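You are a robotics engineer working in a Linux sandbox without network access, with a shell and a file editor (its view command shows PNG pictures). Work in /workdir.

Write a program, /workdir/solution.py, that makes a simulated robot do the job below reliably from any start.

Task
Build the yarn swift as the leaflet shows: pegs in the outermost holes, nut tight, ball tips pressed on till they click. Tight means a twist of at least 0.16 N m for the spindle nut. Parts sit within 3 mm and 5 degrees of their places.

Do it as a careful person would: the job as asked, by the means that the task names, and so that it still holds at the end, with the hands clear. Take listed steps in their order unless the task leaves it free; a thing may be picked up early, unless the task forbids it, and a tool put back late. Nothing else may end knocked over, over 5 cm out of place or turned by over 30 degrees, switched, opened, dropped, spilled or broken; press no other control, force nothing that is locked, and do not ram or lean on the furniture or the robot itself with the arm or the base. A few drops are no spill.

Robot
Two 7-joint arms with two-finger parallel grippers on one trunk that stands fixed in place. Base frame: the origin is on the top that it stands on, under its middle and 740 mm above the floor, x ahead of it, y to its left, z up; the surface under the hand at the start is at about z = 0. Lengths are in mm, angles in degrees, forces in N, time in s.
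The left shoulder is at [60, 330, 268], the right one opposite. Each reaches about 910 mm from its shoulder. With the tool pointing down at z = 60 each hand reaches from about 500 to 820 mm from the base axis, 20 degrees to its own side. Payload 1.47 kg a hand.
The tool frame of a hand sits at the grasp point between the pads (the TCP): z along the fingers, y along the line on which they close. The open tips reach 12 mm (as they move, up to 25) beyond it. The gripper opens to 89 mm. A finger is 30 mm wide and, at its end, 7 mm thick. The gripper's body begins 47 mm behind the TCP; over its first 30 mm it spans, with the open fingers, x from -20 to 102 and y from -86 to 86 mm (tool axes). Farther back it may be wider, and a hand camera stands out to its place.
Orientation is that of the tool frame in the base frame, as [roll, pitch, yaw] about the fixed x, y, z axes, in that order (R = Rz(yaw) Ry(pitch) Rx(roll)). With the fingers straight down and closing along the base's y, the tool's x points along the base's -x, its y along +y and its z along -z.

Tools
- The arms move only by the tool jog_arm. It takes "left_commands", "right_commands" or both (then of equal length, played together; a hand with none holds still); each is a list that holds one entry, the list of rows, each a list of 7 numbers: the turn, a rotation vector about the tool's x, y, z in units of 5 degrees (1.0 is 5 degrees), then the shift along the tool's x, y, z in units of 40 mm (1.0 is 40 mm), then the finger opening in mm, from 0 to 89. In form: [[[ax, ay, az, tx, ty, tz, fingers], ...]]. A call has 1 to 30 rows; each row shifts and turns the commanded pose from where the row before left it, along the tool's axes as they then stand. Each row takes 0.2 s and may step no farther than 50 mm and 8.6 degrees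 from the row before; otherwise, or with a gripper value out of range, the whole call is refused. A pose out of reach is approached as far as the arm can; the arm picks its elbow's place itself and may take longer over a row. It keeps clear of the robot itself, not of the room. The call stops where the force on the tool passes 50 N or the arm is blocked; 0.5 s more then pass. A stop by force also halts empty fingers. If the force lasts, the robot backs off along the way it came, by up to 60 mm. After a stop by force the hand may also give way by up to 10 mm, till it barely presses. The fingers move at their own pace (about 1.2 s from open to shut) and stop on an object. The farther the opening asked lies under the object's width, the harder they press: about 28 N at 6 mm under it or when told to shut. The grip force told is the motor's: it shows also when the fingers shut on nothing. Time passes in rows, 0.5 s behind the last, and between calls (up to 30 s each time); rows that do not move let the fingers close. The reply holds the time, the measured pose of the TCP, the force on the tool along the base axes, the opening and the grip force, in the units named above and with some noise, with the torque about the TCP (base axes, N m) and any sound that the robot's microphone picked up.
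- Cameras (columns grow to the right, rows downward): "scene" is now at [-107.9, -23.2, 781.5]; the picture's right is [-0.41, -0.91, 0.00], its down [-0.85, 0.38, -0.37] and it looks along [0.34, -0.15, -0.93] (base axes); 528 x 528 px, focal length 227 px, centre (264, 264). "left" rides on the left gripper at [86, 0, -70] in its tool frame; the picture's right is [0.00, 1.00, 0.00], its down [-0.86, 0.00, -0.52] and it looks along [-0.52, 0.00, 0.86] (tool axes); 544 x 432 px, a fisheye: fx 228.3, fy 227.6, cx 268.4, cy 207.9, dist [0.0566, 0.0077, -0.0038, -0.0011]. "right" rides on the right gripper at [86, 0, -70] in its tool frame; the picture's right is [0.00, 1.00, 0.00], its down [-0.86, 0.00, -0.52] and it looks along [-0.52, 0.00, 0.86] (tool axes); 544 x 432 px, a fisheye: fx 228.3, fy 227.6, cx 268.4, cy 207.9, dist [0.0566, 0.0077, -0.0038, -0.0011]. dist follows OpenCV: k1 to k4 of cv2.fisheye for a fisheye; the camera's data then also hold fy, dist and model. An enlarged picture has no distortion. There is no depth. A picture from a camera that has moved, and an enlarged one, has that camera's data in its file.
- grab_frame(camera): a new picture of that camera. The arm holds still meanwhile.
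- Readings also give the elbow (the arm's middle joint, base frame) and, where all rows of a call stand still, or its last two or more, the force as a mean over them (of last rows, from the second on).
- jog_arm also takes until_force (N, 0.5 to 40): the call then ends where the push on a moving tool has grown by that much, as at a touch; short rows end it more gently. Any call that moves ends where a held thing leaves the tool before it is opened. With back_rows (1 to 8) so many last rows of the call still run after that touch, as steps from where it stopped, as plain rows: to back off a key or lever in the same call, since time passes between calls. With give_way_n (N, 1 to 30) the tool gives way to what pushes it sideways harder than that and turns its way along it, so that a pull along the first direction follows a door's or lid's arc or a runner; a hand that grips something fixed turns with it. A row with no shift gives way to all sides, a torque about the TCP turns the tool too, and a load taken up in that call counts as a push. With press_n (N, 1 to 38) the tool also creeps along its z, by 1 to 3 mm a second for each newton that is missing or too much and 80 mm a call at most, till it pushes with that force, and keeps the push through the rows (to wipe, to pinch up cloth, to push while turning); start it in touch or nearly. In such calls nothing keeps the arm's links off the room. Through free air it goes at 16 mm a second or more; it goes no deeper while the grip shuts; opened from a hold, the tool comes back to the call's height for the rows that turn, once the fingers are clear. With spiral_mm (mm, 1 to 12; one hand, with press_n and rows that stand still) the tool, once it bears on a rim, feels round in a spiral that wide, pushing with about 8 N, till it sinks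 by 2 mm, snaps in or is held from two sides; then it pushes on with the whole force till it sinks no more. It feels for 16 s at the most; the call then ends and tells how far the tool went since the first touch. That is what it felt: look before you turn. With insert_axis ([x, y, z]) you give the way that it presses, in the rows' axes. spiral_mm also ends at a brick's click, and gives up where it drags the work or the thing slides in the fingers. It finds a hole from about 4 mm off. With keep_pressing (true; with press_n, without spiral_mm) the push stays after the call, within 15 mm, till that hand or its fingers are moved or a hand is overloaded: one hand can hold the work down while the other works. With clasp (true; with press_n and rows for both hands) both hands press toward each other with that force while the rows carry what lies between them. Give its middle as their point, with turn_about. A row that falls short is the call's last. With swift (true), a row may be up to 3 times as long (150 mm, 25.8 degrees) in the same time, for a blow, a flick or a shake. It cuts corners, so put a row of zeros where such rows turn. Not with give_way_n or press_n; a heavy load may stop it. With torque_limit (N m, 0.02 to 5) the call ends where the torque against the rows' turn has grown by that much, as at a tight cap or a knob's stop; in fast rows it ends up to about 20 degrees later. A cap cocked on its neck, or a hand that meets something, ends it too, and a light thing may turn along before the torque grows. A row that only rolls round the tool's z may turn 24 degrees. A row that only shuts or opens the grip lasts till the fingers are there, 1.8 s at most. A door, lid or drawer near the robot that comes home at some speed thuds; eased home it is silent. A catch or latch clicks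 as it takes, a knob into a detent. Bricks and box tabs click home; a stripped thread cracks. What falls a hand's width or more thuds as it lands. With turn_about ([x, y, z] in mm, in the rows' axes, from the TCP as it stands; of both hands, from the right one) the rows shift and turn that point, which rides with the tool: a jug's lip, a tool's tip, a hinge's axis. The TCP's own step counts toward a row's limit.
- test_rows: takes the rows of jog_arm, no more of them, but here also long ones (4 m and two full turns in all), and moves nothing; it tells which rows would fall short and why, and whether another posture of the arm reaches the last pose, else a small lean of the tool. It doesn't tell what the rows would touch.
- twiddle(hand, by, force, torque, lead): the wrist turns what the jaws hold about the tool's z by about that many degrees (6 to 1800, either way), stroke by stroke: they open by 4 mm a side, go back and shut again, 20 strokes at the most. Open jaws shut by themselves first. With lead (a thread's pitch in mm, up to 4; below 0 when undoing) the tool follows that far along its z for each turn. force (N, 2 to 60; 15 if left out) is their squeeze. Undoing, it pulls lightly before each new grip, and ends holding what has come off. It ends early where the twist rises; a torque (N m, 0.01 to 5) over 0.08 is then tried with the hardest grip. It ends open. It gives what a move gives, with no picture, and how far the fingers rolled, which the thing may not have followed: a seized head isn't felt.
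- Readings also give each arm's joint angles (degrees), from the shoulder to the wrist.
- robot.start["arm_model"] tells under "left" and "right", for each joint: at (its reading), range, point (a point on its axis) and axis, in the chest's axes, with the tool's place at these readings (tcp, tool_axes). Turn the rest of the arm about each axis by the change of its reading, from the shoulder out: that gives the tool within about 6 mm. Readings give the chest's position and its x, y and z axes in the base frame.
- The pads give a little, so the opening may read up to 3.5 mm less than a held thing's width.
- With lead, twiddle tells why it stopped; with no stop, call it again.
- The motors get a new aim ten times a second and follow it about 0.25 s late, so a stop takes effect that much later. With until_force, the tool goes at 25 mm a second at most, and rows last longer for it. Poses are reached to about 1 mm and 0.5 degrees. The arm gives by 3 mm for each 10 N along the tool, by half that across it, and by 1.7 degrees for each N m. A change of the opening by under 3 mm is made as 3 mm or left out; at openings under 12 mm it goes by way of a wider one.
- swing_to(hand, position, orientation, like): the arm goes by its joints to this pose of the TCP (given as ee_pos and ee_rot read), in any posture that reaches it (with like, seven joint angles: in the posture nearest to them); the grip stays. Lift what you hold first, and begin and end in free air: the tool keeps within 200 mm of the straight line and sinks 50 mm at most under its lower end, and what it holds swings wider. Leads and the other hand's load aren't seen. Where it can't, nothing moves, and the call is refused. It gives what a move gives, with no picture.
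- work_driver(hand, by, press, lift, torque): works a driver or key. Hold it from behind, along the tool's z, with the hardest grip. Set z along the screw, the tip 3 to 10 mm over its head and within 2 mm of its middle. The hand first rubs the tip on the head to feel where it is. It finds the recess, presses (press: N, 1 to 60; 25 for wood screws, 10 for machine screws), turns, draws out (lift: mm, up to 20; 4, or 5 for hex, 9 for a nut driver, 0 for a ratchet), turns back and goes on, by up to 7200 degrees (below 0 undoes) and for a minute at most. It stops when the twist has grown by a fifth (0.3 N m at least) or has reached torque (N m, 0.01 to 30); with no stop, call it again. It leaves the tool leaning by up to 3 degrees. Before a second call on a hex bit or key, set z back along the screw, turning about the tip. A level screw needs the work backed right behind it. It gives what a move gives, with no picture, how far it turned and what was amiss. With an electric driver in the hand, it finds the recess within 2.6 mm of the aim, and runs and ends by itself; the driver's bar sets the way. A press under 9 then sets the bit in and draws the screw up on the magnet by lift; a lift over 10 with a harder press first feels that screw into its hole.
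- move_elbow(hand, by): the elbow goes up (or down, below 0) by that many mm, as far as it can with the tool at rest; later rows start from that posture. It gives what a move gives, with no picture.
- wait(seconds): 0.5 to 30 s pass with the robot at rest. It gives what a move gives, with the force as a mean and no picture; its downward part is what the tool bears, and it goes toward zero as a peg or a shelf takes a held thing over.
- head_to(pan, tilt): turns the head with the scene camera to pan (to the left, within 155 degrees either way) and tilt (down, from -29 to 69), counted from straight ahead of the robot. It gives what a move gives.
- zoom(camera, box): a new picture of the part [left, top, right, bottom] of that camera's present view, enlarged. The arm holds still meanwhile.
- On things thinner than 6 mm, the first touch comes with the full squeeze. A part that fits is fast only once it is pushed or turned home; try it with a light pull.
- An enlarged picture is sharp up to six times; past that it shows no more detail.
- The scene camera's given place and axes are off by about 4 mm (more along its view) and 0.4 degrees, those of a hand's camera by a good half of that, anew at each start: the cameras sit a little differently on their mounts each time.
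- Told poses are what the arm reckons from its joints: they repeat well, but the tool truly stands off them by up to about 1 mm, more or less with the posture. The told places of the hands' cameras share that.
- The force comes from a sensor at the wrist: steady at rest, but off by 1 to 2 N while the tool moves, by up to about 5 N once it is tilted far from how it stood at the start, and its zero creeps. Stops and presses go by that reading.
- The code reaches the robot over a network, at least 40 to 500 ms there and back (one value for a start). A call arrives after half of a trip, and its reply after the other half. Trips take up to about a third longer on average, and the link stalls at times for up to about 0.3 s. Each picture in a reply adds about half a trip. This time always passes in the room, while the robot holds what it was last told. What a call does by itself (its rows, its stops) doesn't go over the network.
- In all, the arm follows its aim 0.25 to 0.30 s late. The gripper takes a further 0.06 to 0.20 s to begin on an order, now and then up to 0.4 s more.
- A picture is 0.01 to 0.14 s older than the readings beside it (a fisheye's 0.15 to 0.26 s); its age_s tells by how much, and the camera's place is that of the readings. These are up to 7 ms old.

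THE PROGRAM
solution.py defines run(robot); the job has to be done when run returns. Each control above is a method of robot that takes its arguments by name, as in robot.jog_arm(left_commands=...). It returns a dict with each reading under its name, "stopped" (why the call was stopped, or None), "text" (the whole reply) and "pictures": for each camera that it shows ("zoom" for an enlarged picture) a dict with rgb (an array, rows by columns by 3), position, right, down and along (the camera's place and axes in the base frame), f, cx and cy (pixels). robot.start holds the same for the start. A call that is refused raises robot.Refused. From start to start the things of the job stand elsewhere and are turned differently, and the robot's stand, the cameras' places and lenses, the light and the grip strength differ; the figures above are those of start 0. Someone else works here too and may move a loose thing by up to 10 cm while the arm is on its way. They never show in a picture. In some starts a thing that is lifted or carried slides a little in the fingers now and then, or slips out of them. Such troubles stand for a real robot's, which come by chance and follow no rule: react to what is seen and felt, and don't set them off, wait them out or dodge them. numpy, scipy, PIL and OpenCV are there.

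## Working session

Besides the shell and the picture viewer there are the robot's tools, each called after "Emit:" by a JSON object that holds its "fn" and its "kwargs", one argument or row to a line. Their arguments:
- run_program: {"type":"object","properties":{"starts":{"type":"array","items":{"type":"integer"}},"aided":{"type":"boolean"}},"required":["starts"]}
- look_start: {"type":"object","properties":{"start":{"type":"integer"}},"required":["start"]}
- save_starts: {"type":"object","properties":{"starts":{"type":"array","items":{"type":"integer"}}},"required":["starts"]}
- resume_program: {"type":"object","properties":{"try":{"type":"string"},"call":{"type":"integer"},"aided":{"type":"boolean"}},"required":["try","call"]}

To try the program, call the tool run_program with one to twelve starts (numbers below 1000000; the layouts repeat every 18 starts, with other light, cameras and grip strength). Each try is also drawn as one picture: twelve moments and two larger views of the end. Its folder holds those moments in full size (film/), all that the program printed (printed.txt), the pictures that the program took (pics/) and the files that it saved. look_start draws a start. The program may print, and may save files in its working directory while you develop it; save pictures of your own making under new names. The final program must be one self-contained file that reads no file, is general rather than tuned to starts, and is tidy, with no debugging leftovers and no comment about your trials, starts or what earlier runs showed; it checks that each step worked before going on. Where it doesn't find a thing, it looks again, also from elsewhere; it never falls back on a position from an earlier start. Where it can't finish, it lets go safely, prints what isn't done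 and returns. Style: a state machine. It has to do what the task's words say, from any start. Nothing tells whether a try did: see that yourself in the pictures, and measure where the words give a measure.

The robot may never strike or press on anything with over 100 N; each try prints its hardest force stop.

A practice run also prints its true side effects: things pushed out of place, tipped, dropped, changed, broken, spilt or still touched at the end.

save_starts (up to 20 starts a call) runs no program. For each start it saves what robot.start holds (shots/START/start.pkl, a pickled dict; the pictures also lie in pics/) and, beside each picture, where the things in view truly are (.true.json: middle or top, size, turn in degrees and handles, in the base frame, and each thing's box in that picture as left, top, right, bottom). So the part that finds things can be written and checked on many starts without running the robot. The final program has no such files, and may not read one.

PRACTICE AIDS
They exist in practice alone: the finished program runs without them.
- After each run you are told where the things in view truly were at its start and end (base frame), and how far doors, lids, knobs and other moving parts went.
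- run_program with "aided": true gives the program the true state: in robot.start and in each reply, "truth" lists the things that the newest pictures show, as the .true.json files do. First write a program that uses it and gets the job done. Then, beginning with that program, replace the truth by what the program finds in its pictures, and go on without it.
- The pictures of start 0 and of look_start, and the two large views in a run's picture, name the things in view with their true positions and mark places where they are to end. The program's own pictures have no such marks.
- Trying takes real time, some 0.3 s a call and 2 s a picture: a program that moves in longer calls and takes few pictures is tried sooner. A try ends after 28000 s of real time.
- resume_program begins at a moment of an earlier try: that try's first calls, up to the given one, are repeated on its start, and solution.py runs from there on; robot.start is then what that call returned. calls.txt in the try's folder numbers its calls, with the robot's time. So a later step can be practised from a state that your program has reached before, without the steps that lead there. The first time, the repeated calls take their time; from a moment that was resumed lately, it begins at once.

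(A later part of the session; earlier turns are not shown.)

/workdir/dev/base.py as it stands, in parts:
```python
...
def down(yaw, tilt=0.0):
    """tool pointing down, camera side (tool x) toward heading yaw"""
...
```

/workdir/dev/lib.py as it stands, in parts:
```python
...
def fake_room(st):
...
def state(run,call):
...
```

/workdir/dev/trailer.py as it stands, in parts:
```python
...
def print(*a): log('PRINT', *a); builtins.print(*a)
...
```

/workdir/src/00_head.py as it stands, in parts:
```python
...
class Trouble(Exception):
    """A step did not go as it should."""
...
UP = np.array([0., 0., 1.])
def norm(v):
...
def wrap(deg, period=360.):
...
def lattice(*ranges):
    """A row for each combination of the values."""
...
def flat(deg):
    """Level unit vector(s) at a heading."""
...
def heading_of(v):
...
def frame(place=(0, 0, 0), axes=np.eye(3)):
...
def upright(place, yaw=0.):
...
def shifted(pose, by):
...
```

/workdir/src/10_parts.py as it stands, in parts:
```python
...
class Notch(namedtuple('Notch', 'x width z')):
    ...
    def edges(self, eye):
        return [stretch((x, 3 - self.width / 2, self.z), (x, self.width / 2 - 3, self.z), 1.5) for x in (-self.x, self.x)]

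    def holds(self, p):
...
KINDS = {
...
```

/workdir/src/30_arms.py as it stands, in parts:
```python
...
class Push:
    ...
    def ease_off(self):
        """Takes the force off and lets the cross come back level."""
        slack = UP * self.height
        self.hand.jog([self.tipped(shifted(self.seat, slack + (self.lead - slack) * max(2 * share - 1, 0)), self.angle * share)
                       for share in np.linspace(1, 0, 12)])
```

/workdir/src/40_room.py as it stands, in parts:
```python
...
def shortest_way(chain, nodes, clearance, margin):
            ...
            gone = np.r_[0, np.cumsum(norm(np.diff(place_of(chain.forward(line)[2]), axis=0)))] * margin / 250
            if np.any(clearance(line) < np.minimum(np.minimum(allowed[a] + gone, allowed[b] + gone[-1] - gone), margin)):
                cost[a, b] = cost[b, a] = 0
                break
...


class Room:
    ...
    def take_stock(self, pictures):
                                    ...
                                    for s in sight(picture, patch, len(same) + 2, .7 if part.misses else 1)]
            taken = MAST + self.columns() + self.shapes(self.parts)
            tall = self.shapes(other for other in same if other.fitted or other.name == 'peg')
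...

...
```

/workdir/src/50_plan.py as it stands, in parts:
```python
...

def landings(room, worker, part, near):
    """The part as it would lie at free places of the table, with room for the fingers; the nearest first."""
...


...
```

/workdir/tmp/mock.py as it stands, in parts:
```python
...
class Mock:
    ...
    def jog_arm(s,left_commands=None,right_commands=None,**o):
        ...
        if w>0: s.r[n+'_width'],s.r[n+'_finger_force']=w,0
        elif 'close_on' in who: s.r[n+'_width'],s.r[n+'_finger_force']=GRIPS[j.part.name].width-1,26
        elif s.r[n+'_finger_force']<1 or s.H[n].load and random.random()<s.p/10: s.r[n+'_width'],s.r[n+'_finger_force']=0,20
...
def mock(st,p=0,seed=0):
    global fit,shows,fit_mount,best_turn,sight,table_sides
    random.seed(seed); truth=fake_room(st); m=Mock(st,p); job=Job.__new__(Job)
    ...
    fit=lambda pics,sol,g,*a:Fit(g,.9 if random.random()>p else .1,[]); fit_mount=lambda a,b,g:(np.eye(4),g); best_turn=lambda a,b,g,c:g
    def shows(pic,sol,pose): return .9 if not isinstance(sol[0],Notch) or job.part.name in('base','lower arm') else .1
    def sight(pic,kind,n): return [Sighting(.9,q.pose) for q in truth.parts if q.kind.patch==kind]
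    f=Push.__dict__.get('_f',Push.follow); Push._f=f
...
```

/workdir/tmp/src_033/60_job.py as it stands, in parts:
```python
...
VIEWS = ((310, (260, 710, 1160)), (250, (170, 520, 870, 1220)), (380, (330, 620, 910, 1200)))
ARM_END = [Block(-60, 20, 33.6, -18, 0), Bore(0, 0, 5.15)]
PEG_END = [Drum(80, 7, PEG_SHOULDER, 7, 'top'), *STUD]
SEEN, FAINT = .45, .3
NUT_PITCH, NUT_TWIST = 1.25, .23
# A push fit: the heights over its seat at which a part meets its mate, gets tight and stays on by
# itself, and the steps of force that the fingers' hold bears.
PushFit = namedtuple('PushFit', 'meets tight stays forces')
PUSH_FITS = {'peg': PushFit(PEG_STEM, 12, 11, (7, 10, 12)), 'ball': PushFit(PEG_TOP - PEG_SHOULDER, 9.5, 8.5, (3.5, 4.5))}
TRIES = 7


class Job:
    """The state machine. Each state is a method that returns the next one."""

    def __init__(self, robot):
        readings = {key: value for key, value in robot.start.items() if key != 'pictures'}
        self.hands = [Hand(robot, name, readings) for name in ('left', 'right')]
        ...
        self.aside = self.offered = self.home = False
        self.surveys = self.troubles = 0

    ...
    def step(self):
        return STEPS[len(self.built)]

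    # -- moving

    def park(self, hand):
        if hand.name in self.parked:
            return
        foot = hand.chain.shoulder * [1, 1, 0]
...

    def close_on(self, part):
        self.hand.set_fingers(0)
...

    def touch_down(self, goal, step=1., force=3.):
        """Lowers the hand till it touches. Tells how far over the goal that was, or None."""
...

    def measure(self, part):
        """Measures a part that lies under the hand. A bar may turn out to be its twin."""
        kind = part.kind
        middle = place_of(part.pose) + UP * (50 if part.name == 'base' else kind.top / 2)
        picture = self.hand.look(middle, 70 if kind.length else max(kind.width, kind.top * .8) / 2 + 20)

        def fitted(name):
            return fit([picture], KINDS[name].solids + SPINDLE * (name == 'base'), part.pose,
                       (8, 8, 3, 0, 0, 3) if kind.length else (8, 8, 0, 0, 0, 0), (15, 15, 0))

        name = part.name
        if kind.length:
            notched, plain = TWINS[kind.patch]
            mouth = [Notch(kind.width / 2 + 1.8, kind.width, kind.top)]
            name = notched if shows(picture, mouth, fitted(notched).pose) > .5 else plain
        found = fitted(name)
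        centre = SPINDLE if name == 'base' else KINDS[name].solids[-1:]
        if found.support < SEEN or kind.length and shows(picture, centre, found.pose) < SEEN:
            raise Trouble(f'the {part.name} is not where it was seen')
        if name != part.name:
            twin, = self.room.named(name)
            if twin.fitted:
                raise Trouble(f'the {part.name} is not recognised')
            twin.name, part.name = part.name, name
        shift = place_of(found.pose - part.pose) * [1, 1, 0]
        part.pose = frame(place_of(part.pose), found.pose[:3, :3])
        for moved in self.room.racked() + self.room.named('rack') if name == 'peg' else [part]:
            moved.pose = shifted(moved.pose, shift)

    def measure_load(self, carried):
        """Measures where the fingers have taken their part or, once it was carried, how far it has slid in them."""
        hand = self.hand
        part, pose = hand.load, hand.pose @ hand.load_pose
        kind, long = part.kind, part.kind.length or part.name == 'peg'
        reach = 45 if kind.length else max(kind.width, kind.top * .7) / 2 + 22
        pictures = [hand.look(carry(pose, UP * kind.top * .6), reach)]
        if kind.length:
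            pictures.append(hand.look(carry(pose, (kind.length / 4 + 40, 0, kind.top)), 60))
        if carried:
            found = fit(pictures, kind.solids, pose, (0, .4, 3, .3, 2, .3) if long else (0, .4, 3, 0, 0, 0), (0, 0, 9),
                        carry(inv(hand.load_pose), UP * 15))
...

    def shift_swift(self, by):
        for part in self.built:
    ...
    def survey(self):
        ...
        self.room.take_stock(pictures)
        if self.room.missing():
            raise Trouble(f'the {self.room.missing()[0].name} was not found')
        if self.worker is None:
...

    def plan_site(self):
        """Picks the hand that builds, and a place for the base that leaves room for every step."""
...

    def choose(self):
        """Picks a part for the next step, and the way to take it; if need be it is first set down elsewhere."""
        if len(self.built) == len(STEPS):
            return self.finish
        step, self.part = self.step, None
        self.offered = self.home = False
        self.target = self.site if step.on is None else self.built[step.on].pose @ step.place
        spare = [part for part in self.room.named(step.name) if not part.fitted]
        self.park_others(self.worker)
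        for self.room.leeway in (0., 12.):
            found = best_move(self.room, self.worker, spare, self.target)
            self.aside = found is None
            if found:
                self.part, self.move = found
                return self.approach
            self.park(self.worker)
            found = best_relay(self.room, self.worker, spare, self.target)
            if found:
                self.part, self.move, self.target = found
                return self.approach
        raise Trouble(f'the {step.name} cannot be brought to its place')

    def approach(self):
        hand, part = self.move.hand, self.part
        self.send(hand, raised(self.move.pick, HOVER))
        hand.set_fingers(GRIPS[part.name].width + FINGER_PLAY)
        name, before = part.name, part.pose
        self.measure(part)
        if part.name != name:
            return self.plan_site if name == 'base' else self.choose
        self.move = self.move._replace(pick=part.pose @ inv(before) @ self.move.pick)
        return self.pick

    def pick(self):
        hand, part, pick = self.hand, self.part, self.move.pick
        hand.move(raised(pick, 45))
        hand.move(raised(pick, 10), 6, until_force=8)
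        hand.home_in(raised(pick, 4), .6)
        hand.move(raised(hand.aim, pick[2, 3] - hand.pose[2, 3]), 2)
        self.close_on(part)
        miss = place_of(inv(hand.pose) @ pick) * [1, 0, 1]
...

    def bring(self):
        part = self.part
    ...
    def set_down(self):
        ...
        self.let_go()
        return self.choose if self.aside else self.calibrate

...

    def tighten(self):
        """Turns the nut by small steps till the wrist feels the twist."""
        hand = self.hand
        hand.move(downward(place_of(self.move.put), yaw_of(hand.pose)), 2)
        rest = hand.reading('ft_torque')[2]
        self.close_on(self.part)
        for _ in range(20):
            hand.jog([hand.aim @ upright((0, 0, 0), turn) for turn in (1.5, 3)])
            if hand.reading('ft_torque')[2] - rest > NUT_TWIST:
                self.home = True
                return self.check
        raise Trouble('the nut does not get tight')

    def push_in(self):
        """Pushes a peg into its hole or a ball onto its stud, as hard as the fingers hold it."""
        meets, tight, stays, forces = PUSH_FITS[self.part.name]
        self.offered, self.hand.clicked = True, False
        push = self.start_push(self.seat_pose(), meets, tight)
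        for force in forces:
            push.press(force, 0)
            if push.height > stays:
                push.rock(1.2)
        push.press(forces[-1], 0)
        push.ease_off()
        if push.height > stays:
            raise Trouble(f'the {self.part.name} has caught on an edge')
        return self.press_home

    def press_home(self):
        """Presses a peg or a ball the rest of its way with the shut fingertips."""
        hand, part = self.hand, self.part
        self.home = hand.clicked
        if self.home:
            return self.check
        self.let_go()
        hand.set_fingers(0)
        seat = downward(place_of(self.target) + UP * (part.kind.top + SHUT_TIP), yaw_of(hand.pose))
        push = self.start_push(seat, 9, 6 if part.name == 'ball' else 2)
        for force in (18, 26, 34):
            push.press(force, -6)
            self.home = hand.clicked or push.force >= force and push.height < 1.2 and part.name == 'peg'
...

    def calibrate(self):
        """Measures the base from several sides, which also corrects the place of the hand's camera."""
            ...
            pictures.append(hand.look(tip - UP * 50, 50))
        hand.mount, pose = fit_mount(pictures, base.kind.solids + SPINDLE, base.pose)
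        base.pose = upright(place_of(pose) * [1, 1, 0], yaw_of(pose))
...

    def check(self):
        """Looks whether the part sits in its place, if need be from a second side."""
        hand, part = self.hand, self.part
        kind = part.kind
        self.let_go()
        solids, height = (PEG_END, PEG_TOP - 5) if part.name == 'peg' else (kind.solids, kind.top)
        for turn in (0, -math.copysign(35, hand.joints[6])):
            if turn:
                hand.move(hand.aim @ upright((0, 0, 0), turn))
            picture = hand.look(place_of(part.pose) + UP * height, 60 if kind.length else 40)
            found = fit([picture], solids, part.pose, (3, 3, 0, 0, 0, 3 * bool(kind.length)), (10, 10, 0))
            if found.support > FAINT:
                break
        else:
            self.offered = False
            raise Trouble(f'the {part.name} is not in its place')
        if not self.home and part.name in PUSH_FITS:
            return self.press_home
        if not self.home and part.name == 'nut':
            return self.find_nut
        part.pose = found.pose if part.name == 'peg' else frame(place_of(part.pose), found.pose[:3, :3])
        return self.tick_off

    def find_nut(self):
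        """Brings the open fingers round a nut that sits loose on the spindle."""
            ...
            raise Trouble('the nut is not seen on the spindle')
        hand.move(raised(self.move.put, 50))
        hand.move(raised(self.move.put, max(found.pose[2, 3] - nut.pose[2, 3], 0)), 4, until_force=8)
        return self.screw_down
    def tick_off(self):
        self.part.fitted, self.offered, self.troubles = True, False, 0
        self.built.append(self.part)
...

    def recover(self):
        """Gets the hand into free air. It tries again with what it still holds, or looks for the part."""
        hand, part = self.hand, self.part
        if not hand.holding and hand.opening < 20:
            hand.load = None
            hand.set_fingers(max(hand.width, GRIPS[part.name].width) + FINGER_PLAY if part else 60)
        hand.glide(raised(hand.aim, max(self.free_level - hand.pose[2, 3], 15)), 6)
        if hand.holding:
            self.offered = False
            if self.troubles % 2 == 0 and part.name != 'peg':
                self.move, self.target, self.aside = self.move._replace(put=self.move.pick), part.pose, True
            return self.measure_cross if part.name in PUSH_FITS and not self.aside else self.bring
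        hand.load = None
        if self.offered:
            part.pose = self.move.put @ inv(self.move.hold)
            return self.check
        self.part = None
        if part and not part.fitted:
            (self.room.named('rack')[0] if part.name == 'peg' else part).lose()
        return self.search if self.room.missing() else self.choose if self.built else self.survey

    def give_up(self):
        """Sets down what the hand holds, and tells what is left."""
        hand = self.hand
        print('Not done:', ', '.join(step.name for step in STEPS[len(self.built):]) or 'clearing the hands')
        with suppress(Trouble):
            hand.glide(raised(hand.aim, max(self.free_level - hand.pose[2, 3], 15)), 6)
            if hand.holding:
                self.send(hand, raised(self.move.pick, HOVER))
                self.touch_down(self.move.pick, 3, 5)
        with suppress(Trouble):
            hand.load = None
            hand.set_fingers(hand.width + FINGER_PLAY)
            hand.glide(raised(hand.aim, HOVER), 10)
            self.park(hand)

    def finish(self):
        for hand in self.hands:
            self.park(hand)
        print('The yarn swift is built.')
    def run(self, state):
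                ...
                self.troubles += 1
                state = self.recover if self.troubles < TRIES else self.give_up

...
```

```bash
cd /workdir && python3 - <<'EOF'
s=open('src/50_plan.py').read()
s=s[:s.index('def landings')]+'''def landings(room, worker, part, target):
    """The part as it would lie at free places from which the worker can bring it on; the handiest first."""
    room, (right, left) = copy(room), room.table_sides
    room.parts = [other for other in room.parts if other is not part]
    taken = MAST + room.columns() + room.shapes(room.parts)
    spots = lattice(np.arange(60., 520, 30), np.arange(right + 60, left - 60, 30), [0.])
    spots = spots[gaps(taken, placed(frame(spots), np.array([(0, 0, z, 60) for z in (10, 70, 130)]))) > 0]
    spots = spots[np.argsort(norm(spots - place_of(part.pose + target) / 2))]
    for spot, turn in product(spots[:120:5], (0, 45, -45, 90) if part.fallen or part.kind.length else (0,)):
        landing = Part(part.name, upright(spot, heading_of(worker.chain.shoulder - spot) + turn) @ part.rest)
        balls = placed(landing.pose, part_balls(part.name))
        if (np.all((balls[:, 0] > 0) & (balls[:, 1] > right) & (balls[:, 1] < left)) and gaps(taken, balls) > 15
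                and any(move.score > 10 for move in moves_toward(room, worker, [landing], target))):
            yield landing


def best_relay(room, worker, parts, target):
    """A move that sets one of the parts down where the worker can take it."""
    for hand, part in product(sorted(room.hands, key=lambda h: h is not worker), parts):
        for landing in islice(landings(room, worker, part, target), 12):
            move = best_of(room, moves_for(room, hand, part, alike(landing), steep=True))
            if move:
                return move
    return None


def rehearse(room, hand, site):
    """How many of the steps a hand can do with the base at a site."""
    room, built = copy(room), []
    room.parts = [copy(part) for part in room.parts]
    for step in STEPS:
        target = site if step.on is None else built[step.on].pose @ step.place
        spare = [part for part in room.named(step.name) if not part.fitted]
        move = best_of(room, moves_toward(room, hand, spare, target))
        part = move.part if move else spare[0]
        if not move and (part.kind.length and not part.misses or not any(landings(room, hand, part, target))):
            break
        part.pose, part.fitted = target, True
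        built.append(part)
    return len(built)
'''
open('src/50_plan.py','w').write(s)

def sub(path, old, new):
    s=open(path).read(); assert s.count(old)==1,(path,old[:60],s.count(old)); open(path,'w').write(s.replace(old,new))
def between(path,a,b,new):
    s=open(path).read(); i=s.index(a); j=s.index(b,i); open(path,'w').write(s[:i]+new+s[j:])
J='src/60_job.py'
between(J,'SEEN, FAINT','class Job','''SEEN, FAINT = .45, .3
NUT_PITCH, NUT_TWIST = 1.25, .23
# A push fit: the heights over its seat at which a part meets its mate, gets tight, stays on by itself
# and is handed over to the fingertips; and the steps of force that the fingers' hold bears.
PushFit = namedtuple('PushFit', 'meets tight stays enough forces')
PUSH_FITS = {'peg': PushFit(PEG_STEM, 12.5, 10.5, 4, (7, 11, 14)),
             'ball': PushFit(PEG_TOP - PEG_SHOULDER, 9.5, 8, 6, (3.5, 5, 6.5))}
# Where to try a part that catches on an edge: along the fingers and across them.
SIDESTEPS = ((0, 0), (1.3, 0), (-1.3, 0), (0, 1.3), (0, -1.3), (2.4, 0), (-2.4, 0))
# For each step: how many troubles, and how many choices of a move, are borne.
TROUBLES, CHOICES = 10, 16


''')
sub(J,'self.surveys = self.troubles = 0','self.surveys = self.troubles = self.choices = 0')
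sub(J,'''        return STEPS[len(self.built)]
''','''        return STEPS[len(self.built)]

    @property
    def next_plan(self):
        """The state that plans anew; the base's site is open till the base stands on it."""
        return self.choose if self.built else self.plan_site
''')
between(J,'    def close_on','    def touch_down','''    def close_on_part(self):
        self.hand.set_fingers(0)
        if abs(self.hand.width + 1.5 - self.move.width) > 3.5:
            raise Trouble(f'the fingers did not close on the {self.part.name}')

    def let_go(self):
        """Opens the fingers and rises to where the camera sees the part."""
        hand, part = self.hand, self.part
        if hand.load:
            level = upright(place_of(self.target), yaw_of(hand.pose @ hand.load_pose))
            part.pose = self.target if tilt_of(self.target) > 45 else level
        hand.set_fingers(self.move.width + 12)
        hand.load = None
        top = self.target[2, 3] + part.kind.top
        hand.move(raised(hand.aim, max(top, SPINDLE_TOP) + 50 - hand.pose[2, 3]), 15)

    def rise(self):
        """Takes the hand back up to the free air from which it came down."""
        self.hand.glide(raised(self.hand.aim, max(self.free_level - self.hand.pose[2, 3], 0)), 6)

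''')
between(J,'    def measure(self, part)','    def shift_swift','''    def measure(self, part):
        """Measures a part that lies under the hand. One that went missing may have fallen over."""
        kind, strayed = part.kind, bool(part.misses) and part.name in RESTS
        middle = carry(part.pose, UP * (50 if part.name == 'base' else kind.top / 2))
        radius = 70 if kind.length else max(kind.width, kind.top * .8) / 2 + 20
        picture = self.hand.look(middle, radius * (1.4 if strayed else 1))
        if strayed:
            found = fit_rest(picture, part)
            if found.support > SEEN:
                part.pose = found.pose
            elif part.fallen:
                raise Trouble(f'the {part.name} is not where it was seen')
        if not part.fallen:
            self.measure_upright(part, picture)

    def measure_upright(self, part, picture):
        """Measures a part that rests as it should. A bar may turn out to be its twin."""
        kind, name = part.kind, part.name

        def fitted(as_name):
            return fit([picture], KINDS[as_name].solids, part.pose,
                       (8, 8, 3, 0, 0, 3) if kind.length else (8, 8, 0, 0, 0, 0), (15, 15, 0))

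        if kind.length:
            notched, plain = TWINS[kind.patch]
            mouth = [Notch(kind.width / 2 + 1.8, kind.width, kind.top)]
            name = notched if shows(picture, mouth, fitted(notched).pose) > .5 else plain
        found = fitted(name)
        centre = SPINDLE if name == 'base' else KINDS[name].solids[-1:]
        if found.support < SEEN or kind.length and shows(picture, centre, found.pose) < SEEN:
            raise Trouble(f'the {part.name} is not where it was seen')
        if name != part.name:
            twin, = self.room.named(name)
            if twin.fitted:
                raise Trouble(f'the {part.name} is not recognised')
            twin.name, part.name = part.name, name
        shift = place_of(found.pose - part.pose) * [1, 1, 0]
        if name == 'peg':
            rack, = self.room.named('rack')
            rack.pose = shifted(rack.pose, shift)
            self.room.fill_rack()
        else:
            part.pose = frame(place_of(part.pose) + shift, found.pose[:3, :3])

    def measure_load(self, carried):
        """Measures where the fingers have taken their part or, once it was carried, how far it has slid in them."""
        hand = self.hand
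        part, pose = hand.load, hand.pose @ hand.load_pose
        kind, long = part.kind, part.kind.length > 0 or part.name == 'peg'
        reach = 45 if kind.length else max(kind.width, kind.top * .7) / 2 + 22
        pictures = [hand.look(carry(pose, UP * kind.top * .6), reach)]
        if kind.length:
            pictures.append(hand.look(carry(pose, (kind.length / 4 + 40, 0, kind.top)), 60))
        if carried:
            pads = frame(carry(inv(hand.load_pose), UP * 15))
            found = fit(pictures, kind.solids, pose, (0, .4, 3, 0, 2 * long, 0), (0, 0, 9), pads)
        else:
            found = fit(pictures, kind.solids, pose, (3, .4, 0, 0, 0, 0), (5, 0, 0))
        if kind.length:
            found = fit(pictures[:1], kind.solids[-1:], found.pose, (2, 1, 0, 0, 0, 0), (2, 0, 0))
        if found.support < SEEN:
            raise Trouble(f'the {part.name} is not in the fingers as it was taken')
        hand.load_pose = inv(hand.pose) @ found.pose

    def measure_seat(self):
        """Measures the spindle, hole or stud that the present part goes onto."""
        step, carrier = self.step, self.built[self.step.on]
        if step.name == 'peg':
            pose, solids, height = carrier.pose @ step.place, ARM_END, 0
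        elif step.name == 'ball':
            pose, solids, height = carrier.pose, PEG_END, PEG_TOP - 5
        else:
            pose, solids, height = self.built[0].pose, SPINDLE, SPINDLE_TOP - 4
        pictures = [self.hand.look(place_of(pose) + UP * height, 26)]
        found = fit(pictures, solids, pose, (5, 5, 0, 0, 0, 2 * (step.name == 'peg')), (11, 11, 0))
        if step.name == 'peg' and found.support > SEEN:
            found = fit(pictures, solids[1:], found.pose, (5, 5, 0, 0, 0, 0), (3, 3, 0))
        if found.support < SEEN:
            raise Trouble(f'the place for the {step.name} is not where it was')
        shift = place_of(found.pose - pose)
        target = shifted(carrier.pose @ step.place, shift)
        if step.name in PUSH_FITS:
            hub = place_of(self.built[LOWER_ARM].pose)
            self.turn_cross(wrap(heading_of(place_of(found.pose) - hub) - heading_of(place_of(pose) - hub)))
        else:
            self.shift_swift(shift)
        self.aim_at(target)

''')
sub(J,'Bore(0, 0, 5.15)]\nPEG_END','Bore(0, 0, 5.05)]\nPEG_END')
between(J,'''        if self.room.missing():
            raise Trouble(f'the {self.room.missing()[0].name} was not found')''','    def plan_site','''        for peg in self.room.named('peg'):
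            if peg.pose is None:
                peg.misses.clear()
        self.room.fill_rack()
        if self.room.missing():
            raise Trouble(f'the {self.room.missing()[0].name} was not found')
        if self.worker is None:
            leaflet, = self.room.named('leaflet')
            near, far = sorted(self.room.named('base', 'foot'), key=lambda p: norm(place_of(p.pose - leaflet.pose)))
            near.name, far.name = 'base', 'foot'
        return self.next_plan

    def search(self):
        """Looks down on the place where a part went missing."""
        last = self.room.missing()[0].misses
        if last:
            right, left = self.room.table_sides
            y = np.clip(last[-1][1, 3], right + 200, left - 200)
            self.send(min(self.hands, key=lambda h: abs(h.chain.shoulder[1] - y)), downward((310, y, SURVEY_LEVEL), 0))
            self.room.take_stock([self.hand.zoom(SURVEY_BOX)])
        return self.survey if self.room.missing() else self.next_plan

''')
between(J,'    def choose','    def bring','''    def choose(self):
        """Picks a part for the next step and the way to take it. If need be it is first righted or set down nearer."""
        if len(self.built) == len(STEPS):
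            return self.finish
        self.choices += 1
        if self.choices > CHOICES:
            return self.give_up
        room, step, self.part = self.room, self.step, None
        self.offered = self.home = False
        target = self.site if step.on is None else self.built[step.on].pose @ step.place
        spare = [part for part in room.named(step.name) if not part.fitted]
        spare = [part for part in spare if not part.fallen] or spare
        self.park_others(self.worker)
        for room.leeway in (0., 12.):
            move = best_of(room, moves_toward(room, self.worker, spare, target))
            self.aside = not move or needs_righting(move.part)
            if not move:
                self.park(self.worker)
                move = best_relay(room, self.worker, spare, target)
            if move:
                self.part, self.move, self.target = move.part, move, move.put @ inv(move.hold) if self.aside else target
                return self.approach
        raise Trouble(f'the {step.name} cannot be brought to its place')

    def approach(self):
        """Measures the part from above. If it is another or lies otherwise than thought, the plan is made anew."""
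        hand, part = self.move.hand, self.part
        self.send(hand, raised(self.move.pick, HOVER))
        hand.set_fingers(self.move.width + FINGER_PLAY)
        name, before = part.name, part.pose
        self.measure(part)
        if part.name != name or abs(tilt_of(part.pose) - tilt_of(before)) > 1 or norm(turn_between(before, part.pose)) > 8:
            return self.next_plan
        self.move = self.move._replace(pick=part.pose @ inv(before) @ self.move.pick)
        return self.pick

    def pick(self):
        hand, part, pick = self.hand, self.part, self.move.pick
        hand.move(raised(pick, 45))
        hand.move(raised(pick, 10), 6, until_force=8)
        hand.home_in(raised(pick, 4), .6)
        hand.move(raised(hand.aim, pick[2, 3] - hand.pose[2, 3]), 2)
        self.close_on_part()
        miss = place_of(inv(hand.pose) @ pick) * [1, 0, 1]
        hand.load, hand.load_pose = part, frame(miss) @ inv(self.move.hold)
        if not (self.aside or part.fallen or part.name == 'base'):
            self.measure_load(carried=False)
        hand.move(raised(hand.aim, 24), 4)
        hand.move(raised(hand.aim, HOVER - 24), 12)
        return self.bring

''')
sub(J,'return self.choose if self.aside else self.calibrate','return self.next_plan if self.aside else self.calibrate')
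between(J,'    def tighten','    def calibrate','''    def tighten(self):
        """Turns the nut by small steps till the wrist feels the twist. Bearing down keeps the base from turning."""
        hand = self.hand
        hand.move(downward(place_of(self.move.put), yaw_of(hand.pose)), 2)
        self.close_on_part()
        hand.move(raised(hand.aim, -2.7), 1)
        rest = hand.reading('ft_torque')[2]
        for _ in range(20):
            hand.jog([hand.aim @ upright((0, 0, 0), turn) for turn in (1.5, 3)])
            if hand.reading('ft_torque')[2] - rest > NUT_TWIST:
                hand.move(raised(hand.aim, 2.7), 1.5)
                self.home = True
                return self.check
        raise Trouble('the nut does not get tight')

    def push_in(self):
        """Pushes a peg into its hole or a ball onto its stud, till it stays there without the fingers."""
        hand, (meets, tight, stays, enough, forces) = self.hand, PUSH_FITS[self.part.name]
        self.offered, hand.clicked = True, False
        for sidestep in SIDESTEPS:
            seat = self.seat_pose()
            across = seat[:3, 1]
            push = self.start_push(shifted(seat, sidestep @ np.stack([np.cross(UP, across), across])), meets, tight)
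            for force in forces:
                push.press(force, enough)
                if push.height > stays:
                    push.rock(1.2)
            push.press(forces[-1], enough)
            push.ease_off()
            if not hand.holding:
                break
            with suppress(Trouble):
                self.measure_load(carried=True)
            if hand.clicked or hand.pose[2, 3] - self.seat_pose()[2, 3] < stays:
                self.home = hand.clicked
                return self.check
        raise Trouble(f'the {self.part.name} does not go on')

    def press_home(self):
        """Presses a peg or a ball the rest of its way with the shut fingertips."""
        hand, part = self.hand, self.part
        hand.set_fingers(0)
        turns, leans = lattice((0, 30, -30), (0, 15, -15)).T
        seats = downward(place_of(part.pose) + UP * part.kind.top, yaw_of(hand.pose) + turns, leans) @ frame(-UP * SHUT_TIP)
        scores = ease(self.room, hand, seats, 30, self.room.obstacles(hand, without=self.built + [part]), 0)[0]
        push = self.start_push(seats[np.argmax(np.maximum(scores, -99) - abs(turns) / 9 - abs(leans))], 10, 6)
        for force in (18, 26, 34):
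            push.press(force, -6)
            self.home = hand.clicked or part.name == 'peg' and push.force >= force and push.height < 2.5
            if self.home or push.force < force:
                break
            push.rock(1.5)
        self.home |= hand.clicked
        push.ease_off()
        hand.move(raised(hand.aim, 30), 10)
        if not self.home:
            raise Trouble(f'the {part.name} does not go home')
        return self.check

''')
sub(J,'fit_mount(pictures, base.kind.solids + SPINDLE, base.pose)','fit_mount(pictures, base.kind.solids, base.pose)')
sub(J,'''            if found.support > FAINT:
                break''','''            if found.support > (SEEN if part.name in PUSH_FITS else FAINT):
                break''')
sub(J,'''        hand.move(raised(self.move.put, 50))
''','''        self.send(hand, raised(self.move.put, 50))
''')
sub(J,'self.part.fitted, self.offered, self.troubles = True, False, 0','self.part.fitted, self.offered, self.troubles, self.choices = True, False, 0, 0')
between(J,'    def recover','    def finish','''    def recover(self):
        """Gets the hand into free air. It tries again with what it still holds, or looks for the part."""
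        hand, part = self.hand, self.part
        if not hand.holding and hand.opening < 20:
            hand.load = None
            hand.set_fingers(max(hand.width, self.move.width) + FINGER_PLAY if part else 60)
        self.rise()
        if hand.holding:
            self.offered = False
            if self.troubles % 2 == 0 and part.name != 'peg':
                self.move, self.target, self.aside = self.move._replace(put=self.move.pick), part.pose, True
            return self.measure_cross if part.name in PUSH_FITS and not self.aside else self.bring
        hand.load = None
        if self.offered:
            part.pose = self.move.put @ inv(self.move.hold)
            return self.check
        self.part = None
        if part and not part.fitted:
            if part in self.room.racked():
                self.room.named('rack')[0].lose()
            part.lose()
        return self.search if self.room.missing() else self.choose if self.built else self.survey

    def give_up(self):
        """Sets down what the hand holds, and tells what is left."""
        hand = self.hand
        print('Not done:', ', '.join(step.name for step in STEPS[len(self.built):]) or 'clearing the hands')
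        with suppress(Trouble):
            self.rise()
            if hand.holding:
                self.send(hand, raised(self.move.pick, HOVER))
                self.touch_down(self.move.pick, 3, 5)
        with suppress(Trouble):
            hand.load = None
            hand.set_fingers(hand.width + FINGER_PLAY)
            self.rise()
            self.park(hand)

''')
sub(J,'self.troubles < TRIES','self.troubles < TROUBLES')
EOF
python3 dev/build.py final && awk 'length>120{print FILENAME": "FNR": "length}' src/*.py
```

```text
src/10_parts.py: 77: 122
src/30_arms.py: 242: 127
src/40_room.py: 101: 121
src/60_job.py: 302: 123
src/60_job.py: 417: 124
```

```bash
cd /workdir && cat > dev/ed.py <<'EOF'
def sub(path, old, new):
    s=open(path).read(); assert s.count(old)==1,(path,old[:60],s.count(old)); open(path,'w').write(s.replace(old,new))
def between(path,a,b,new):
    s=open(path).read(); i=s.index(a); j=s.index(b,i); open(path,'w').write(s[:i]+new+s[j:])
H,P,V,A,R,L,J=[f'/workdir/src/{n}.py' for n in '00_head 10_parts 20_vision 30_arms 40_room 50_plan 60_job'.split()]
EOF
python3 - <<'EOF'
exec(open('/workdir/dev/ed.py').read())
between(J,'    def push_in','    def calibrate','''    def push_in(self):
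        """Pushes a peg into its hole or a ball onto its stud, till it stays there without the fingers."""
        hand, seat = self.hand, self.seat_pose()
        meets, tight, stays, enough, forces = PUSH_FITS[self.part.name]
        along, across = SIDESTEPS[self.catches % len(SIDESTEPS)]
        self.offered, hand.clicked = True, False
        push = self.start_push(shifted(seat, along * np.cross(UP, seat[:3, 1]) + across * seat[:3, 1]), meets, tight)
        for force in forces:
            push.press(force, enough)
            if push.height > stays:
                push.rock(1.2)
        push.press(forces[-1], enough)
        push.ease_off()
        self.home = hand.clicked
        if self.home:
            return self.check
        with suppress(Trouble):
            self.measure_load(carried=True)
        if hand.pose[2, 3] - self.seat_pose()[2, 3] > stays:
            self.catches += 1
            raise Trouble(f'the {self.part.name} has caught on an edge')
        return self.press_home

    def press_home(self):
        """Presses a peg or a ball the rest of its way with the shut fingertips."""
        hand, part = self.hand, self.part
        self.let_go()
        hand.set_fingers(0)
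        turns, leans = lattice((0, 30, -30), (0, 15, -15)).T
        tips = downward(place_of(part.pose) + UP * part.kind.top, yaw_of(hand.pose) + turns, leans)
        seats = tips @ frame(-UP * SHUT_TIP)
        scores = ease(self.room, hand, seats, 30, self.room.obstacles(hand, without=self.built + [part]), 0)[0]
        push = self.start_push(seats[np.argmax(np.maximum(scores, -99) - abs(turns) / 9 - abs(leans))], 10, 6)
        for force in (18, 26, 34):
            push.press(force, -6)
            seated = part.name == 'peg' and push.force >= force and push.height < 2.5
            if hand.clicked or seated or push.force < force:
                break
            push.rock(1.5)
        push.ease_off()
        hand.move(raised(hand.aim, 30), 10)
        self.home = hand.clicked or seated
        if not self.home:
            raise Trouble(f'the {part.name} does not go home')
        return self.check

''')
between(J,'    def check','    def find_nut','''    def check(self):
        """Looks whether the part sits in its place, if need be from a second side."""
        hand, part = self.hand, self.part
        kind, loose = part.kind, not self.home and part.name in (*PUSH_FITS, 'nut')
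        self.let_go()
        solids, height = (PEG_END, PEG_TOP - 5) if part.name == 'peg' else (kind.solids, kind.top)
        for turn in (0, -math.copysign(35, hand.joints[6])):
            if turn:
                hand.move(hand.aim @ upright((0, 0, 0), turn))
            picture = hand.look(place_of(part.pose) + UP * height, 60 if kind.length else 40)
            found = fit([picture], solids, raised(part.pose, 5 * loose),
                        (3, 3, 5 * loose, 0, 0, 3 * bool(kind.length)), (10, 10, 0))
            if found.support > (SEEN if part.name in PUSH_FITS else FAINT):
                break
        else:
            self.offered = False
            raise Trouble(f'the {part.name} is not in its place')
        if loose:
            return self.find_nut if part.name == 'nut' else self.press_home
        part.pose = found.pose if part.name == 'peg' else frame(place_of(part.pose), found.pose[:3, :3])
        return self.tick_off

''')
sub(J,'self.surveys = self.troubles = self.choices = 0','self.surveys = self.troubles = self.choices = self.catches = 0')
sub(J,'        self.part.fitted, self.offered, self.troubles, self.choices = True, False, 0, 0\n','        self.part.fitted, self.offered = True, False\n        self.troubles = self.choices = self.catches = 0\n')
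sub(J,'''        if part.name != name or abs(tilt_of(part.pose) - tilt_of(before)) > 1 or norm(turn_between(before, part.pose)) > 8:
''','''        turned = abs(tilt_of(part.pose) - tilt_of(before)) > 1 or norm(turn_between(before, part.pose)) > 8
        if turned or part.name != name:
''')
sub(R,'taken = MAST + self.columns() + self.shapes(self.parts)','taken = MAST + self.columns() + self.shapes(other for other in self.parts if other not in self.racked())')
sub(P,'''        return [stretch((x, 3 - self.width / 2, self.z), (x, self.width / 2 - 3, self.z), 1.5) for x in (-self.x, self.x)]
''','''        half = self.width / 2 - 3
        return [stretch((x, -half, self.z), (x, half, self.z), 1.5) for x in (-self.x, self.x)]
''')
sub(A,'''        slack = UP * self.height
        self.hand.jog([self.tipped(shifted(self.seat, slack + (self.lead - slack) * max(2 * share - 1, 0)), self.angle * share)
                       for share in np.linspace(1, 0, 12)])
''','''        slack, shares = UP * self.height, np.linspace(1, 0, 12)
        leads = slack + np.outer(np.maximum(2 * shares - 1, 0), self.lead - slack)
        self.hand.jog([self.tipped(shifted(self.seat, lead), self.angle * s) for lead, s in zip(leads, shares)])
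''')
sub(R,'''            if np.any(clearance(line) < np.minimum(np.minimum(allowed[a] + gone, allowed[b] + gone[-1] - gone), margin)):
''','''            needed = np.minimum(allowed[a] + gone, allowed[b] + gone[-1] - gone)
            if np.any(clearance(line) < np.minimum(needed, margin)):
''')

sub('/workdir/tmp/mock.py',"elif 'close_on' in who: s.r[n+'_width'],s.r[n+'_finger_force']=GRIPS[j.part.name].width-1,26","elif 'close_on_part' in who: s.r[n+'_width'],s.r[n+'_finger_force']=j.move.width-1,26")
sub('/workdir/tmp/mock.py',"def sight(pic,kind,n):","def sight(pic,kind,n,strict):")
sub('/workdir/tmp/mock.py',"global fit,shows,","global fit_rest,fit,shows,")
sub('/workdir/tmp/mock.py',"    def shows(pic","""    def fit_rest(pic,part):
        if part.fallen or getattr(part,'tossed',0)==len(part.misses): return Fit(part.pose,.9,[])
        part.tossed=len(part.misses); t=random.choice(RESTS[part.name]); print('   tossed',part.name,t)
        return Fit(part.ground@upright((0,0,0),random.uniform(0,360)*(not part.kind.length))@resting(part.name,t),.9,[])
    def shows(pic""")
sub('/workdir/tmp/mock.py',"for q in truth.parts if q.kind.patch==kind]","for q in truth.parts if q.kind.patch==kind!='peg']+[Sighting(.9,upright((random.uniform(100,450),random.uniform(-500,400),0),random.uniform(0,360)))]*(kind=='peg')")
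EOF
python3 dev/build.py final && awk 'length>120{print FILENAME": "FNR": "length}' src/*.py; (time python3 tmp/mock.py 0 0 1) 2>&1 | tail -20
```

```text
The yarn swift is built.
0 0 built 16 calls 584
The yarn swift is built.
1 1 built 16 calls 600

real	0m10.792s
user	0m11.357s
sys	0m0.217s
```

```bash
cd /workdir && export OMP_NUM_THREADS=1 && (time python3 tmp/mock.py 0.08 0 1 2 3 4 5 6 7 8 > tmp/m1.txt 2>&1 &  time python3 tmp/mock.py 0.08 9 10 11 12 13 14 15 16 17 > tmp/m2.txt 2>&1; wait); cat tmp/m1.txt tmp/m2.txt | grep -v "is not where\|not in the fingers\|has left\|not in its place" | head -120
```

```text
   tossed ball 180
The yarn swift is built.
0 0 built 16 calls 735
The yarn swift is built.
1 1 built 16 calls 614
   tossed ball 180
The yarn swift is built.
2 2 built 16 calls 732
the peg cannot be brought to its place
the peg cannot be brought to its place
the peg cannot be brought to its place
the peg cannot be brought to its place
the peg cannot be brought to its place
the peg cannot be brought to its place
the peg cannot be brought to its place
the peg cannot be brought to its place
the peg cannot be brought to its place
Not done: peg, ball, ball, ball, ball
3 3 built 11 calls 422
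   tossed ball 145
The yarn swift is built.
4 4 built 16 calls 716
   tossed nut 90
   tossed ball 112
The yarn swift is built.
5 5 built 16 calls 667
the peg cannot be brought to its place
the peg cannot be brought to its place
the peg cannot be brought to its place
the peg cannot be brought to its place
the peg cannot be brought to its place
the peg cannot be brought to its place
the peg cannot be brought to its place
the peg cannot be brought to its place
the peg cannot be brought to its place
Not done: peg, ball, ball, ball, ball
6 6 built 11 calls 417
the washer did not go over the spindle
The yarn swift is built.
7 7 built 16 calls 655
   tossed ball 0
The yarn swift is built.
8 8 built 16 calls 642
The yarn swift is built.
9 9 built 16 calls 584
   tossed base 90
   tossed nut 180
   out of reach left [ 422. -142.  165.] [ 58.  61.  -0.  34. -12. 111. -26.] move glide
   out of reach left [206. 341. 156.] [-10. -85.   0. 179.   4.  84. -58.] follow follow
   out of reach left [206. 341. 151.] [-11. -86.   0. 180.   4.  83. -59.] follow follow
   out of reach left [206. 341. 149.] [-11. -86.   0. 181.   4.  83. -59.] follow follow
   out of reach left [206. 341. 147.] [-11. -86.   0. 181.   4.  83. -59.] follow follow
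   out of reach left [206. 341. 146.] [-11. -87.   0. 181.   4.  83. -59.] follow follow
   out of reach left [206. 341. 145.] [-11. -87.   0. 181.   4.  83. -59.] follow follow
   out of reach left [204. 343. 203.] [-13. -82.   0. 171.   4.  89. -60.] follow follow
   out of reach left [203. 344. 198.] [-15. -83.   0. 172.   4.  89. -62.] follow follow
   out of reach left [203. 344. 196.] [-15. -83.   0. 172.   4.  89. -62.] follow follow
   out of reach left [203. 344. 193.] [-14. -83.   0. 173.   4.  88. -62.] follow follow
   out of reach left [203. 344. 191.] [-14. -84.   0. 173.   4.  88. -62.] follow follow
   out of reach left [203. 344. 189.] [-14. -84.   0. 174.   4.  88. -61.] follow follow
   out of reach left [204. 344. 188.] [-14. -84.   0. 174.   4.  88. -61.] follow follow
   out of reach left [204. 344. 187.] [-14. -84.   0. 174.   4.  88. -61.] follow follow
the peg cannot be brought to its place
the peg cannot be brought to its place
the peg cannot be brought to its place
the peg cannot be brought to its place
the peg cannot be brought to its place
the peg cannot be brought to its place
the peg cannot be brought to its place
the peg cannot be brought to its place
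the peg cannot be brought to its place
Not done: peg, ball, ball, ball, ball
10 10 built 11 calls 566
The yarn swift is built.
11 11 built 16 calls 664
   out of reach right [ 131. -224.  203.] [ 99. -82.   0. 171.  -4.  90.  39.] follow follow
   out of reach right [ 130. -225.  198.] [106. -77.   0. 171.  -5.  85.  47.] follow follow
   out of reach right [ 130. -225.  196.] [106. -77.   0. 172.  -5.  85.  47.] follow follow
   out of reach right [ 131. -224.  193.] [106. -78.   0. 172.  -5.  84.  47.] follow follow
   out of reach right [ 131. -224.  191.] [105. -78.   0. 173.  -5.  84.  47.] follow follow
   out of reach right [ 131. -224.  189.] [105. -78.   0. 173.  -5.  84.  47.] follow follow
   out of reach right [ 131. -224.  188.] [105. -78.   0. 173.  -5.  84.  46.] follow follow
   out of reach right [ 131. -224.  187.] [105. -79.   0. 173.  -5.  84.  46.] follow follow
   out of reach right [ 135. -224.  198.] [ 46. -75.   0. 169.   5.  92.  31.] follow follow
   out of reach right [ 135. -223.  197.] [ 46. -75.   0. 169.   5.  92.  31.] follow follow
   out of reach right [ 135. -223.  196.] [ 46. -75.   0. 169.   5.  92.  31.] follow follow
   out of reach right [ 136. -223.  195.] [ 46. -75.   0. 169.   5.  92.  31.] follow follow
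   out of reach right [ 131. -225.  217.] [101. -80.   0. 168.  -4.  90.  87.] follow follow
   out of reach right [ 129. -225.  212.] [107. -76.   0. 169.  -5.  86.  93.] follow follow
   out of reach right [ 129. -225.  210.] [107. -76.   0. 169.  -5.  86.  93.] follow follow
   out of reach right [ 130. -225.  207.] [107. -76.   0. 170.  -5.  86.  93.] follow follow
The yarn swift is built.
12 12 built 16 calls 603
   tossed spacer 0
   tossed nut 0
   tossed nut 0
the nut did not go over the spindle
   out of reach left [175. 430. 149.] [-48. -74.   0. 177.   5.  79.  37.] follow follow
   out of reach left [175. 430. 147.] [-48. -74.   0. 178.   5.  79.  37.] follow follow
   out of reach left [175. 430. 146.] [-48. -74.   0. 178.   5.  79.  37.] follow follow
   out of reach left [175. 429. 145.] [-48. -74.   0. 178.   5.  79.  37.] follow follow
   tossed ball 145
The yarn swift is built.
13 13 built 16 calls 872
the nut did not go over the spindle
The yarn swift is built.
14 14 built 16 calls 602
The yarn swift is built.
15 15 built 16 calls 581
   tossed ball 145
The yarn swift is built.
16 16 built 16 calls 670
   out of reach left [190. 378. 217.] [-28. -80.   0. 167.   4.  92.  33.] follow follow
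   out of reach left [189. 379. 212.] [-30. -80.   0. 168.   5.  92.  31.] follow follow
   out of reach left [189. 379. 210.] [-30. -80.   0. 169.   5.  91.  31.] follow follow
   out of reach left [189. 379. 207.] [-30. -81.   0. 169.   5.  91.  32.] follow follow
The yarn swift is built.
17 17 built 16 calls 632
real	1m52.101s
user	1m51.223s
sys	0m0.450s

real	1m52.527s
user	1m51.318s
sys	0m0.355s
```

```bash
cd /workdir && export OMP_NUM_THREADS=1 && python3 - <<'EOF'
exec(open('dev/lib.py').read())
r=fake_room(0)
for h in r.hands: print(h.name,h.chain.limits.tolist(),h.chain.shoulder)
EOF
grep -h "fell short\|falls short\|out of reach" runs/033*/log.txt runs/029*/log.txt | cut -c1-250 | head; (python3 tmp/mock.py 0 2 3 4 5 6 7 8 9 > tmp/m1.txt 2>&1 &  python3 tmp/mock.py 0 10 11 12 13 14 15 16 17 > tmp/m2.txt 2>&1; wait); cat tmp/m1.txt tmp/m2.txt | grep -v "swift is built"
```

```text
left [[-175.0, 175.0], [-116.0, 118.0], [-175.0, 175.0], [-3.0, 181.0], [-175.0, 175.0], [-95.0, 178.0], [-175.0, 175.0]] [ 59.9 329.9 268.1]
right [[-175.0, 175.0], [-116.0, 118.0], [-175.0, 175.0], [-3.0, 181.0], [-175.0, 175.0], [-95.0, 178.0], [-175.0, 175.0]] [  59.9 -330.1  268.1]
  233 351s jog_a l 3  [  55.1 -203.9  115.4] [179.9  32.9 135.2] F [-0.8  0.1  0.1] T [ 1 -6  5] w 44.0 0.0 left hand out of reach, approached as far as the arm can: row 1 (row 1: the arm would meet the other arm; short by 5.0 mm and 0.0 degrees)
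  235 352s jog_a l 3  [  55.1 -203.9  115.5] [179.9  32.9 135.2] F [-0.7  0.3  0.3] T [ 0 -3  3] w 44.0 0.0 left hand out of reach, approached as far as the arm can: row 1 (row 1: the arm would meet the other arm; short by 5.0 mm and 0.0 degrees)
  237 354s jog_a l 3  [  55.1 -203.9  115.5] [179.9  32.9 135.2] F [-1.   0.3  0.1] T [-2 -9  5] w 44.0 0.1 left hand out of reach, approached as far as the arm can: row 1 (row 1: the arm would meet the other arm; short by 5.0 mm and 0.0 degrees)
  239 355s jog_a l 3  [  55.1 -203.9  115.5] [179.9  32.9 135.2] F [-0.7  0.5  0.1] T [-5 -6  2] w 44.0 0.1 left hand out of reach, approached as far as the arm can: row 1 (row 1: the arm would meet the other arm; short by 5.0 mm and 0.0 degrees)
  241 356s jog_a l 3  [  55.1 -203.9  115.5] [179.9  32.9 135.2] F [-0.9  0.3  0.3] T [-1 -6  4] w 44.0 0.1 left hand out of reach, approached as far as the arm can: row 1 (row 1: the arm would meet the other arm; short by 5.0 mm and 0.0 degrees)
  243 358s jog_a l 7  [  55.1 -203.9  115.4] [179.9  32.9 134.7] F [-0.7  0.4  0.1] T [-3 -6  2] w 58.0 0.0 left hand out of reach, approached as far as the arm can: row 1 (row 1: the arm would meet the other arm; short by 10.0 mm and 0.0 degrees)
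  275 565s jog_a r 19  [ 276.8 -234.3  168.9] [179.7   0.  151.9] F [ 0.2 -0.1  0.2] T [2 4 2] w 44.5 0.0 right hand out of reach, approached as far as the arm can: row 8 (row 8: the arm would meet the robot's body; short by 1.0 mm and 7.0 degrees)
  397 763s jog_a r 2  [ 143.6 -382.5  234. ] [179.9   0.  -26.5] F [0.3 0.  0.1] T [2 6 2] w 0.0 23.0 right hand out of reach, approached as far as the arm can: row 1 (row 1: the arm would meet the robot's body; short by 4.0 mm and 0.0 degrees)
  399 765s jog_a r 2  [ 144.4 -383.9  233.3] [179.9   0.  -26.5] F [ 0.3 -0.1 -0.1] T [2 8 1] w 0.0 22.9 right hand out of reach, approached as far as the arm can: row 2 (row 2: the arm would meet the robot's body; short by 4.0 mm and 0.0 degrees)
  400 766s jog_a r 1  [ 144.4 -383.9  233.3] [179.9   0.  -26.5] F [ 0.3 -0.1 -0.1] T [2 8 1] w 0.0 23.0 right hand out of reach, approached as far as the arm can: row 1 (row 1: the arm would meet the robot's body; short by 9.0 mm and 0.0 degrees)
2 2 built 16 calls 582
3 3 built 16 calls 596
4 4 built 16 calls 583
5 5 built 16 calls 594
6 6 built 16 calls 584
7 7 built 16 calls 583
8 8 built 16 calls 594
9 9 built 16 calls 574
   out of reach left [194. 379. 217.] [-28. -79.   0. 167.   4.  91. -52.] follow follow
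   out of reach left [193. 380. 212.] [-30. -80.   0. 168.   5.  91. -53.] follow follow
10 10 built 16 calls 603
   out of reach left [161. 211. 146.] [ 56. -72.  -0. 177.  -5.  77.  11.] follow follow
   out of reach left [161. 211. 145.] [ 56. -72.  -0. 177.  -5.  77.  11.] follow follow
11 11 built 16 calls 624
   out of reach right [ 131. -224.  203.] [ 99. -82.   0. 171.  -4.  90.  39.] follow follow
   out of reach right [ 130. -225.  198.] [106. -77.   0. 171.  -5.  85.  47.] follow follow
   out of reach right [ 130. -225.  196.] [106. -77.   0. 172.  -5.  85.  47.] follow follow
   out of reach right [ 131. -224.  193.] [106. -78.   0. 172.  -5.  84.  47.] follow follow
   out of reach right [ 131. -224.  191.] [105. -78.   0. 173.  -5.  84.  47.] follow follow
   out of reach right [ 131. -224.  189.] [105. -78.   0. 173.  -5.  84.  47.] follow follow
   out of reach right [ 131. -224.  188.] [105. -78.   0. 173.  -5.  84.  46.] follow follow
   out of reach right [ 131. -224.  187.] [105. -79.   0. 173.  -5.  84.  46.] follow follow
   out of reach right [ 135. -224.  198.] [ 46. -75.   0. 169.   5.  92.  31.] follow follow
   out of reach right [ 135. -223.  197.] [ 46. -75.   0. 169.   5.  92.  31.] follow follow
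   out of reach right [ 135. -223.  196.] [ 46. -75.   0. 169.   5.  92.  31.] follow follow
   out of reach right [ 136. -223.  195.] [ 46. -75.   0. 169.   5.  92.  31.] follow follow
   out of reach right [ 131. -225.  217.] [101. -80.   0. 168.  -4.  90.  87.] follow follow
   out of reach right [ 129. -225.  212.] [107. -76.   0. 169.  -5.  86.  93.] follow follow
   out of reach right [ 129. -225.  210.] [107. -76.   0. 169.  -5.  86.  93.] follow follow
   out of reach right [ 130. -225.  207.] [107. -76.   0. 170.  -5.  86.  93.] follow follow
12 12 built 16 calls 592
   out of reach left [175. 430. 149.] [-48. -74.   0. 177.   5.  79.  37.] follow follow
   out of reach left [175. 430. 147.] [-48. -74.   0. 178.   5.  79.  37.] follow follow
   out of reach left [175. 430. 146.] [-48. -74.   0. 178.   5.  79.  37.] follow follow
   out of reach left [175. 429. 145.] [-48. -74.   0. 178.   5.  79.  37.] follow follow
13 13 built 16 calls 624
14 14 built 16 calls 576
15 15 built 16 calls 582
16 16 built 16 calls 586
   out of reach left [190. 378. 217.] [-28. -80.   0. 167.   4.  92.  33.] follow follow
   out of reach left [189. 379. 212.] [-30. -80.   0. 168.   5.  92.  31.] follow follow
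   out of reach left [189. 379. 210.] [-30. -80.   0. 169.   5.  91.  31.] follow follow
   out of reach left [189. 379. 207.] [-30. -81.   0. 169.   5.  91.  32.] follow follow
17 17 built 16 calls 620
```

```bash
cd /workdir && grep -l "397 763s jog_a r 2" runs/0*/log.txt; python3 - <<'EOF'
exec(open('dev/lib.py').read())
for d in sorted(glob.glob('runs/033*')):
    run=os.path.basename(d); out={}
    for f in sorted(glob.glob(d+'/state_*.pkl')):
        try: j=state(run,int(f[-8:-4]))
        except Exception as e: print(run,e); break
        if len(j.built)>5:
            a=j.built[4].pose; ends=place_of(a)+200*flat(yaw_of(a)+np.array(QUARTERS))
            out[len(j.built)]=(wrap(yaw_of(a)-yaw_of(j.site),180),norm((ends-j.worker.chain.shoulder)[:,:2]).min())
    if out: print(run[4:],'D %.0f'%norm((place_of(j.site)-j.worker.chain.shoulder)[:2]),' '.join('%d:%.0f/%.0f'%(k,*v) for k,v in out.items()))
EOF
```

```text
runs/033_start34/log.txt
033_start19 Move.__new__() missing 2 required positional arguments: 'pick' and 'put'
033_start20 Move.__new__() missing 2 required positional arguments: 'pick' and 'put'
033_start21 Move.__new__() missing 2 required positional arguments: 'pick' and 'put'
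033_start22 Move.__new__() missing 2 required positional arguments: 'pick' and 'put'
033_start23 Move.__new__() missing 2 required positional arguments: 'pick' and 'put'
033_start24 Move.__new__() missing 2 required positional arguments: 'pick' and 'put'
033_start28 Move.__new__() missing 2 required positional arguments: 'pick' and 'put'
033_start29 Move.__new__() missing 2 required positional arguments: 'pick' and 'put'
033_start30 Move.__new__() missing 2 required positional arguments: 'pick' and 'put'
033_start31 Move.__new__() missing 2 required positional arguments: 'pick' and 'put'
033_start34 Move.__new__() missing 2 required positional arguments: 'pick' and 'put'
033_start35 Move.__new__() missing 2 required positional arguments: 'pick' and 'put'
```

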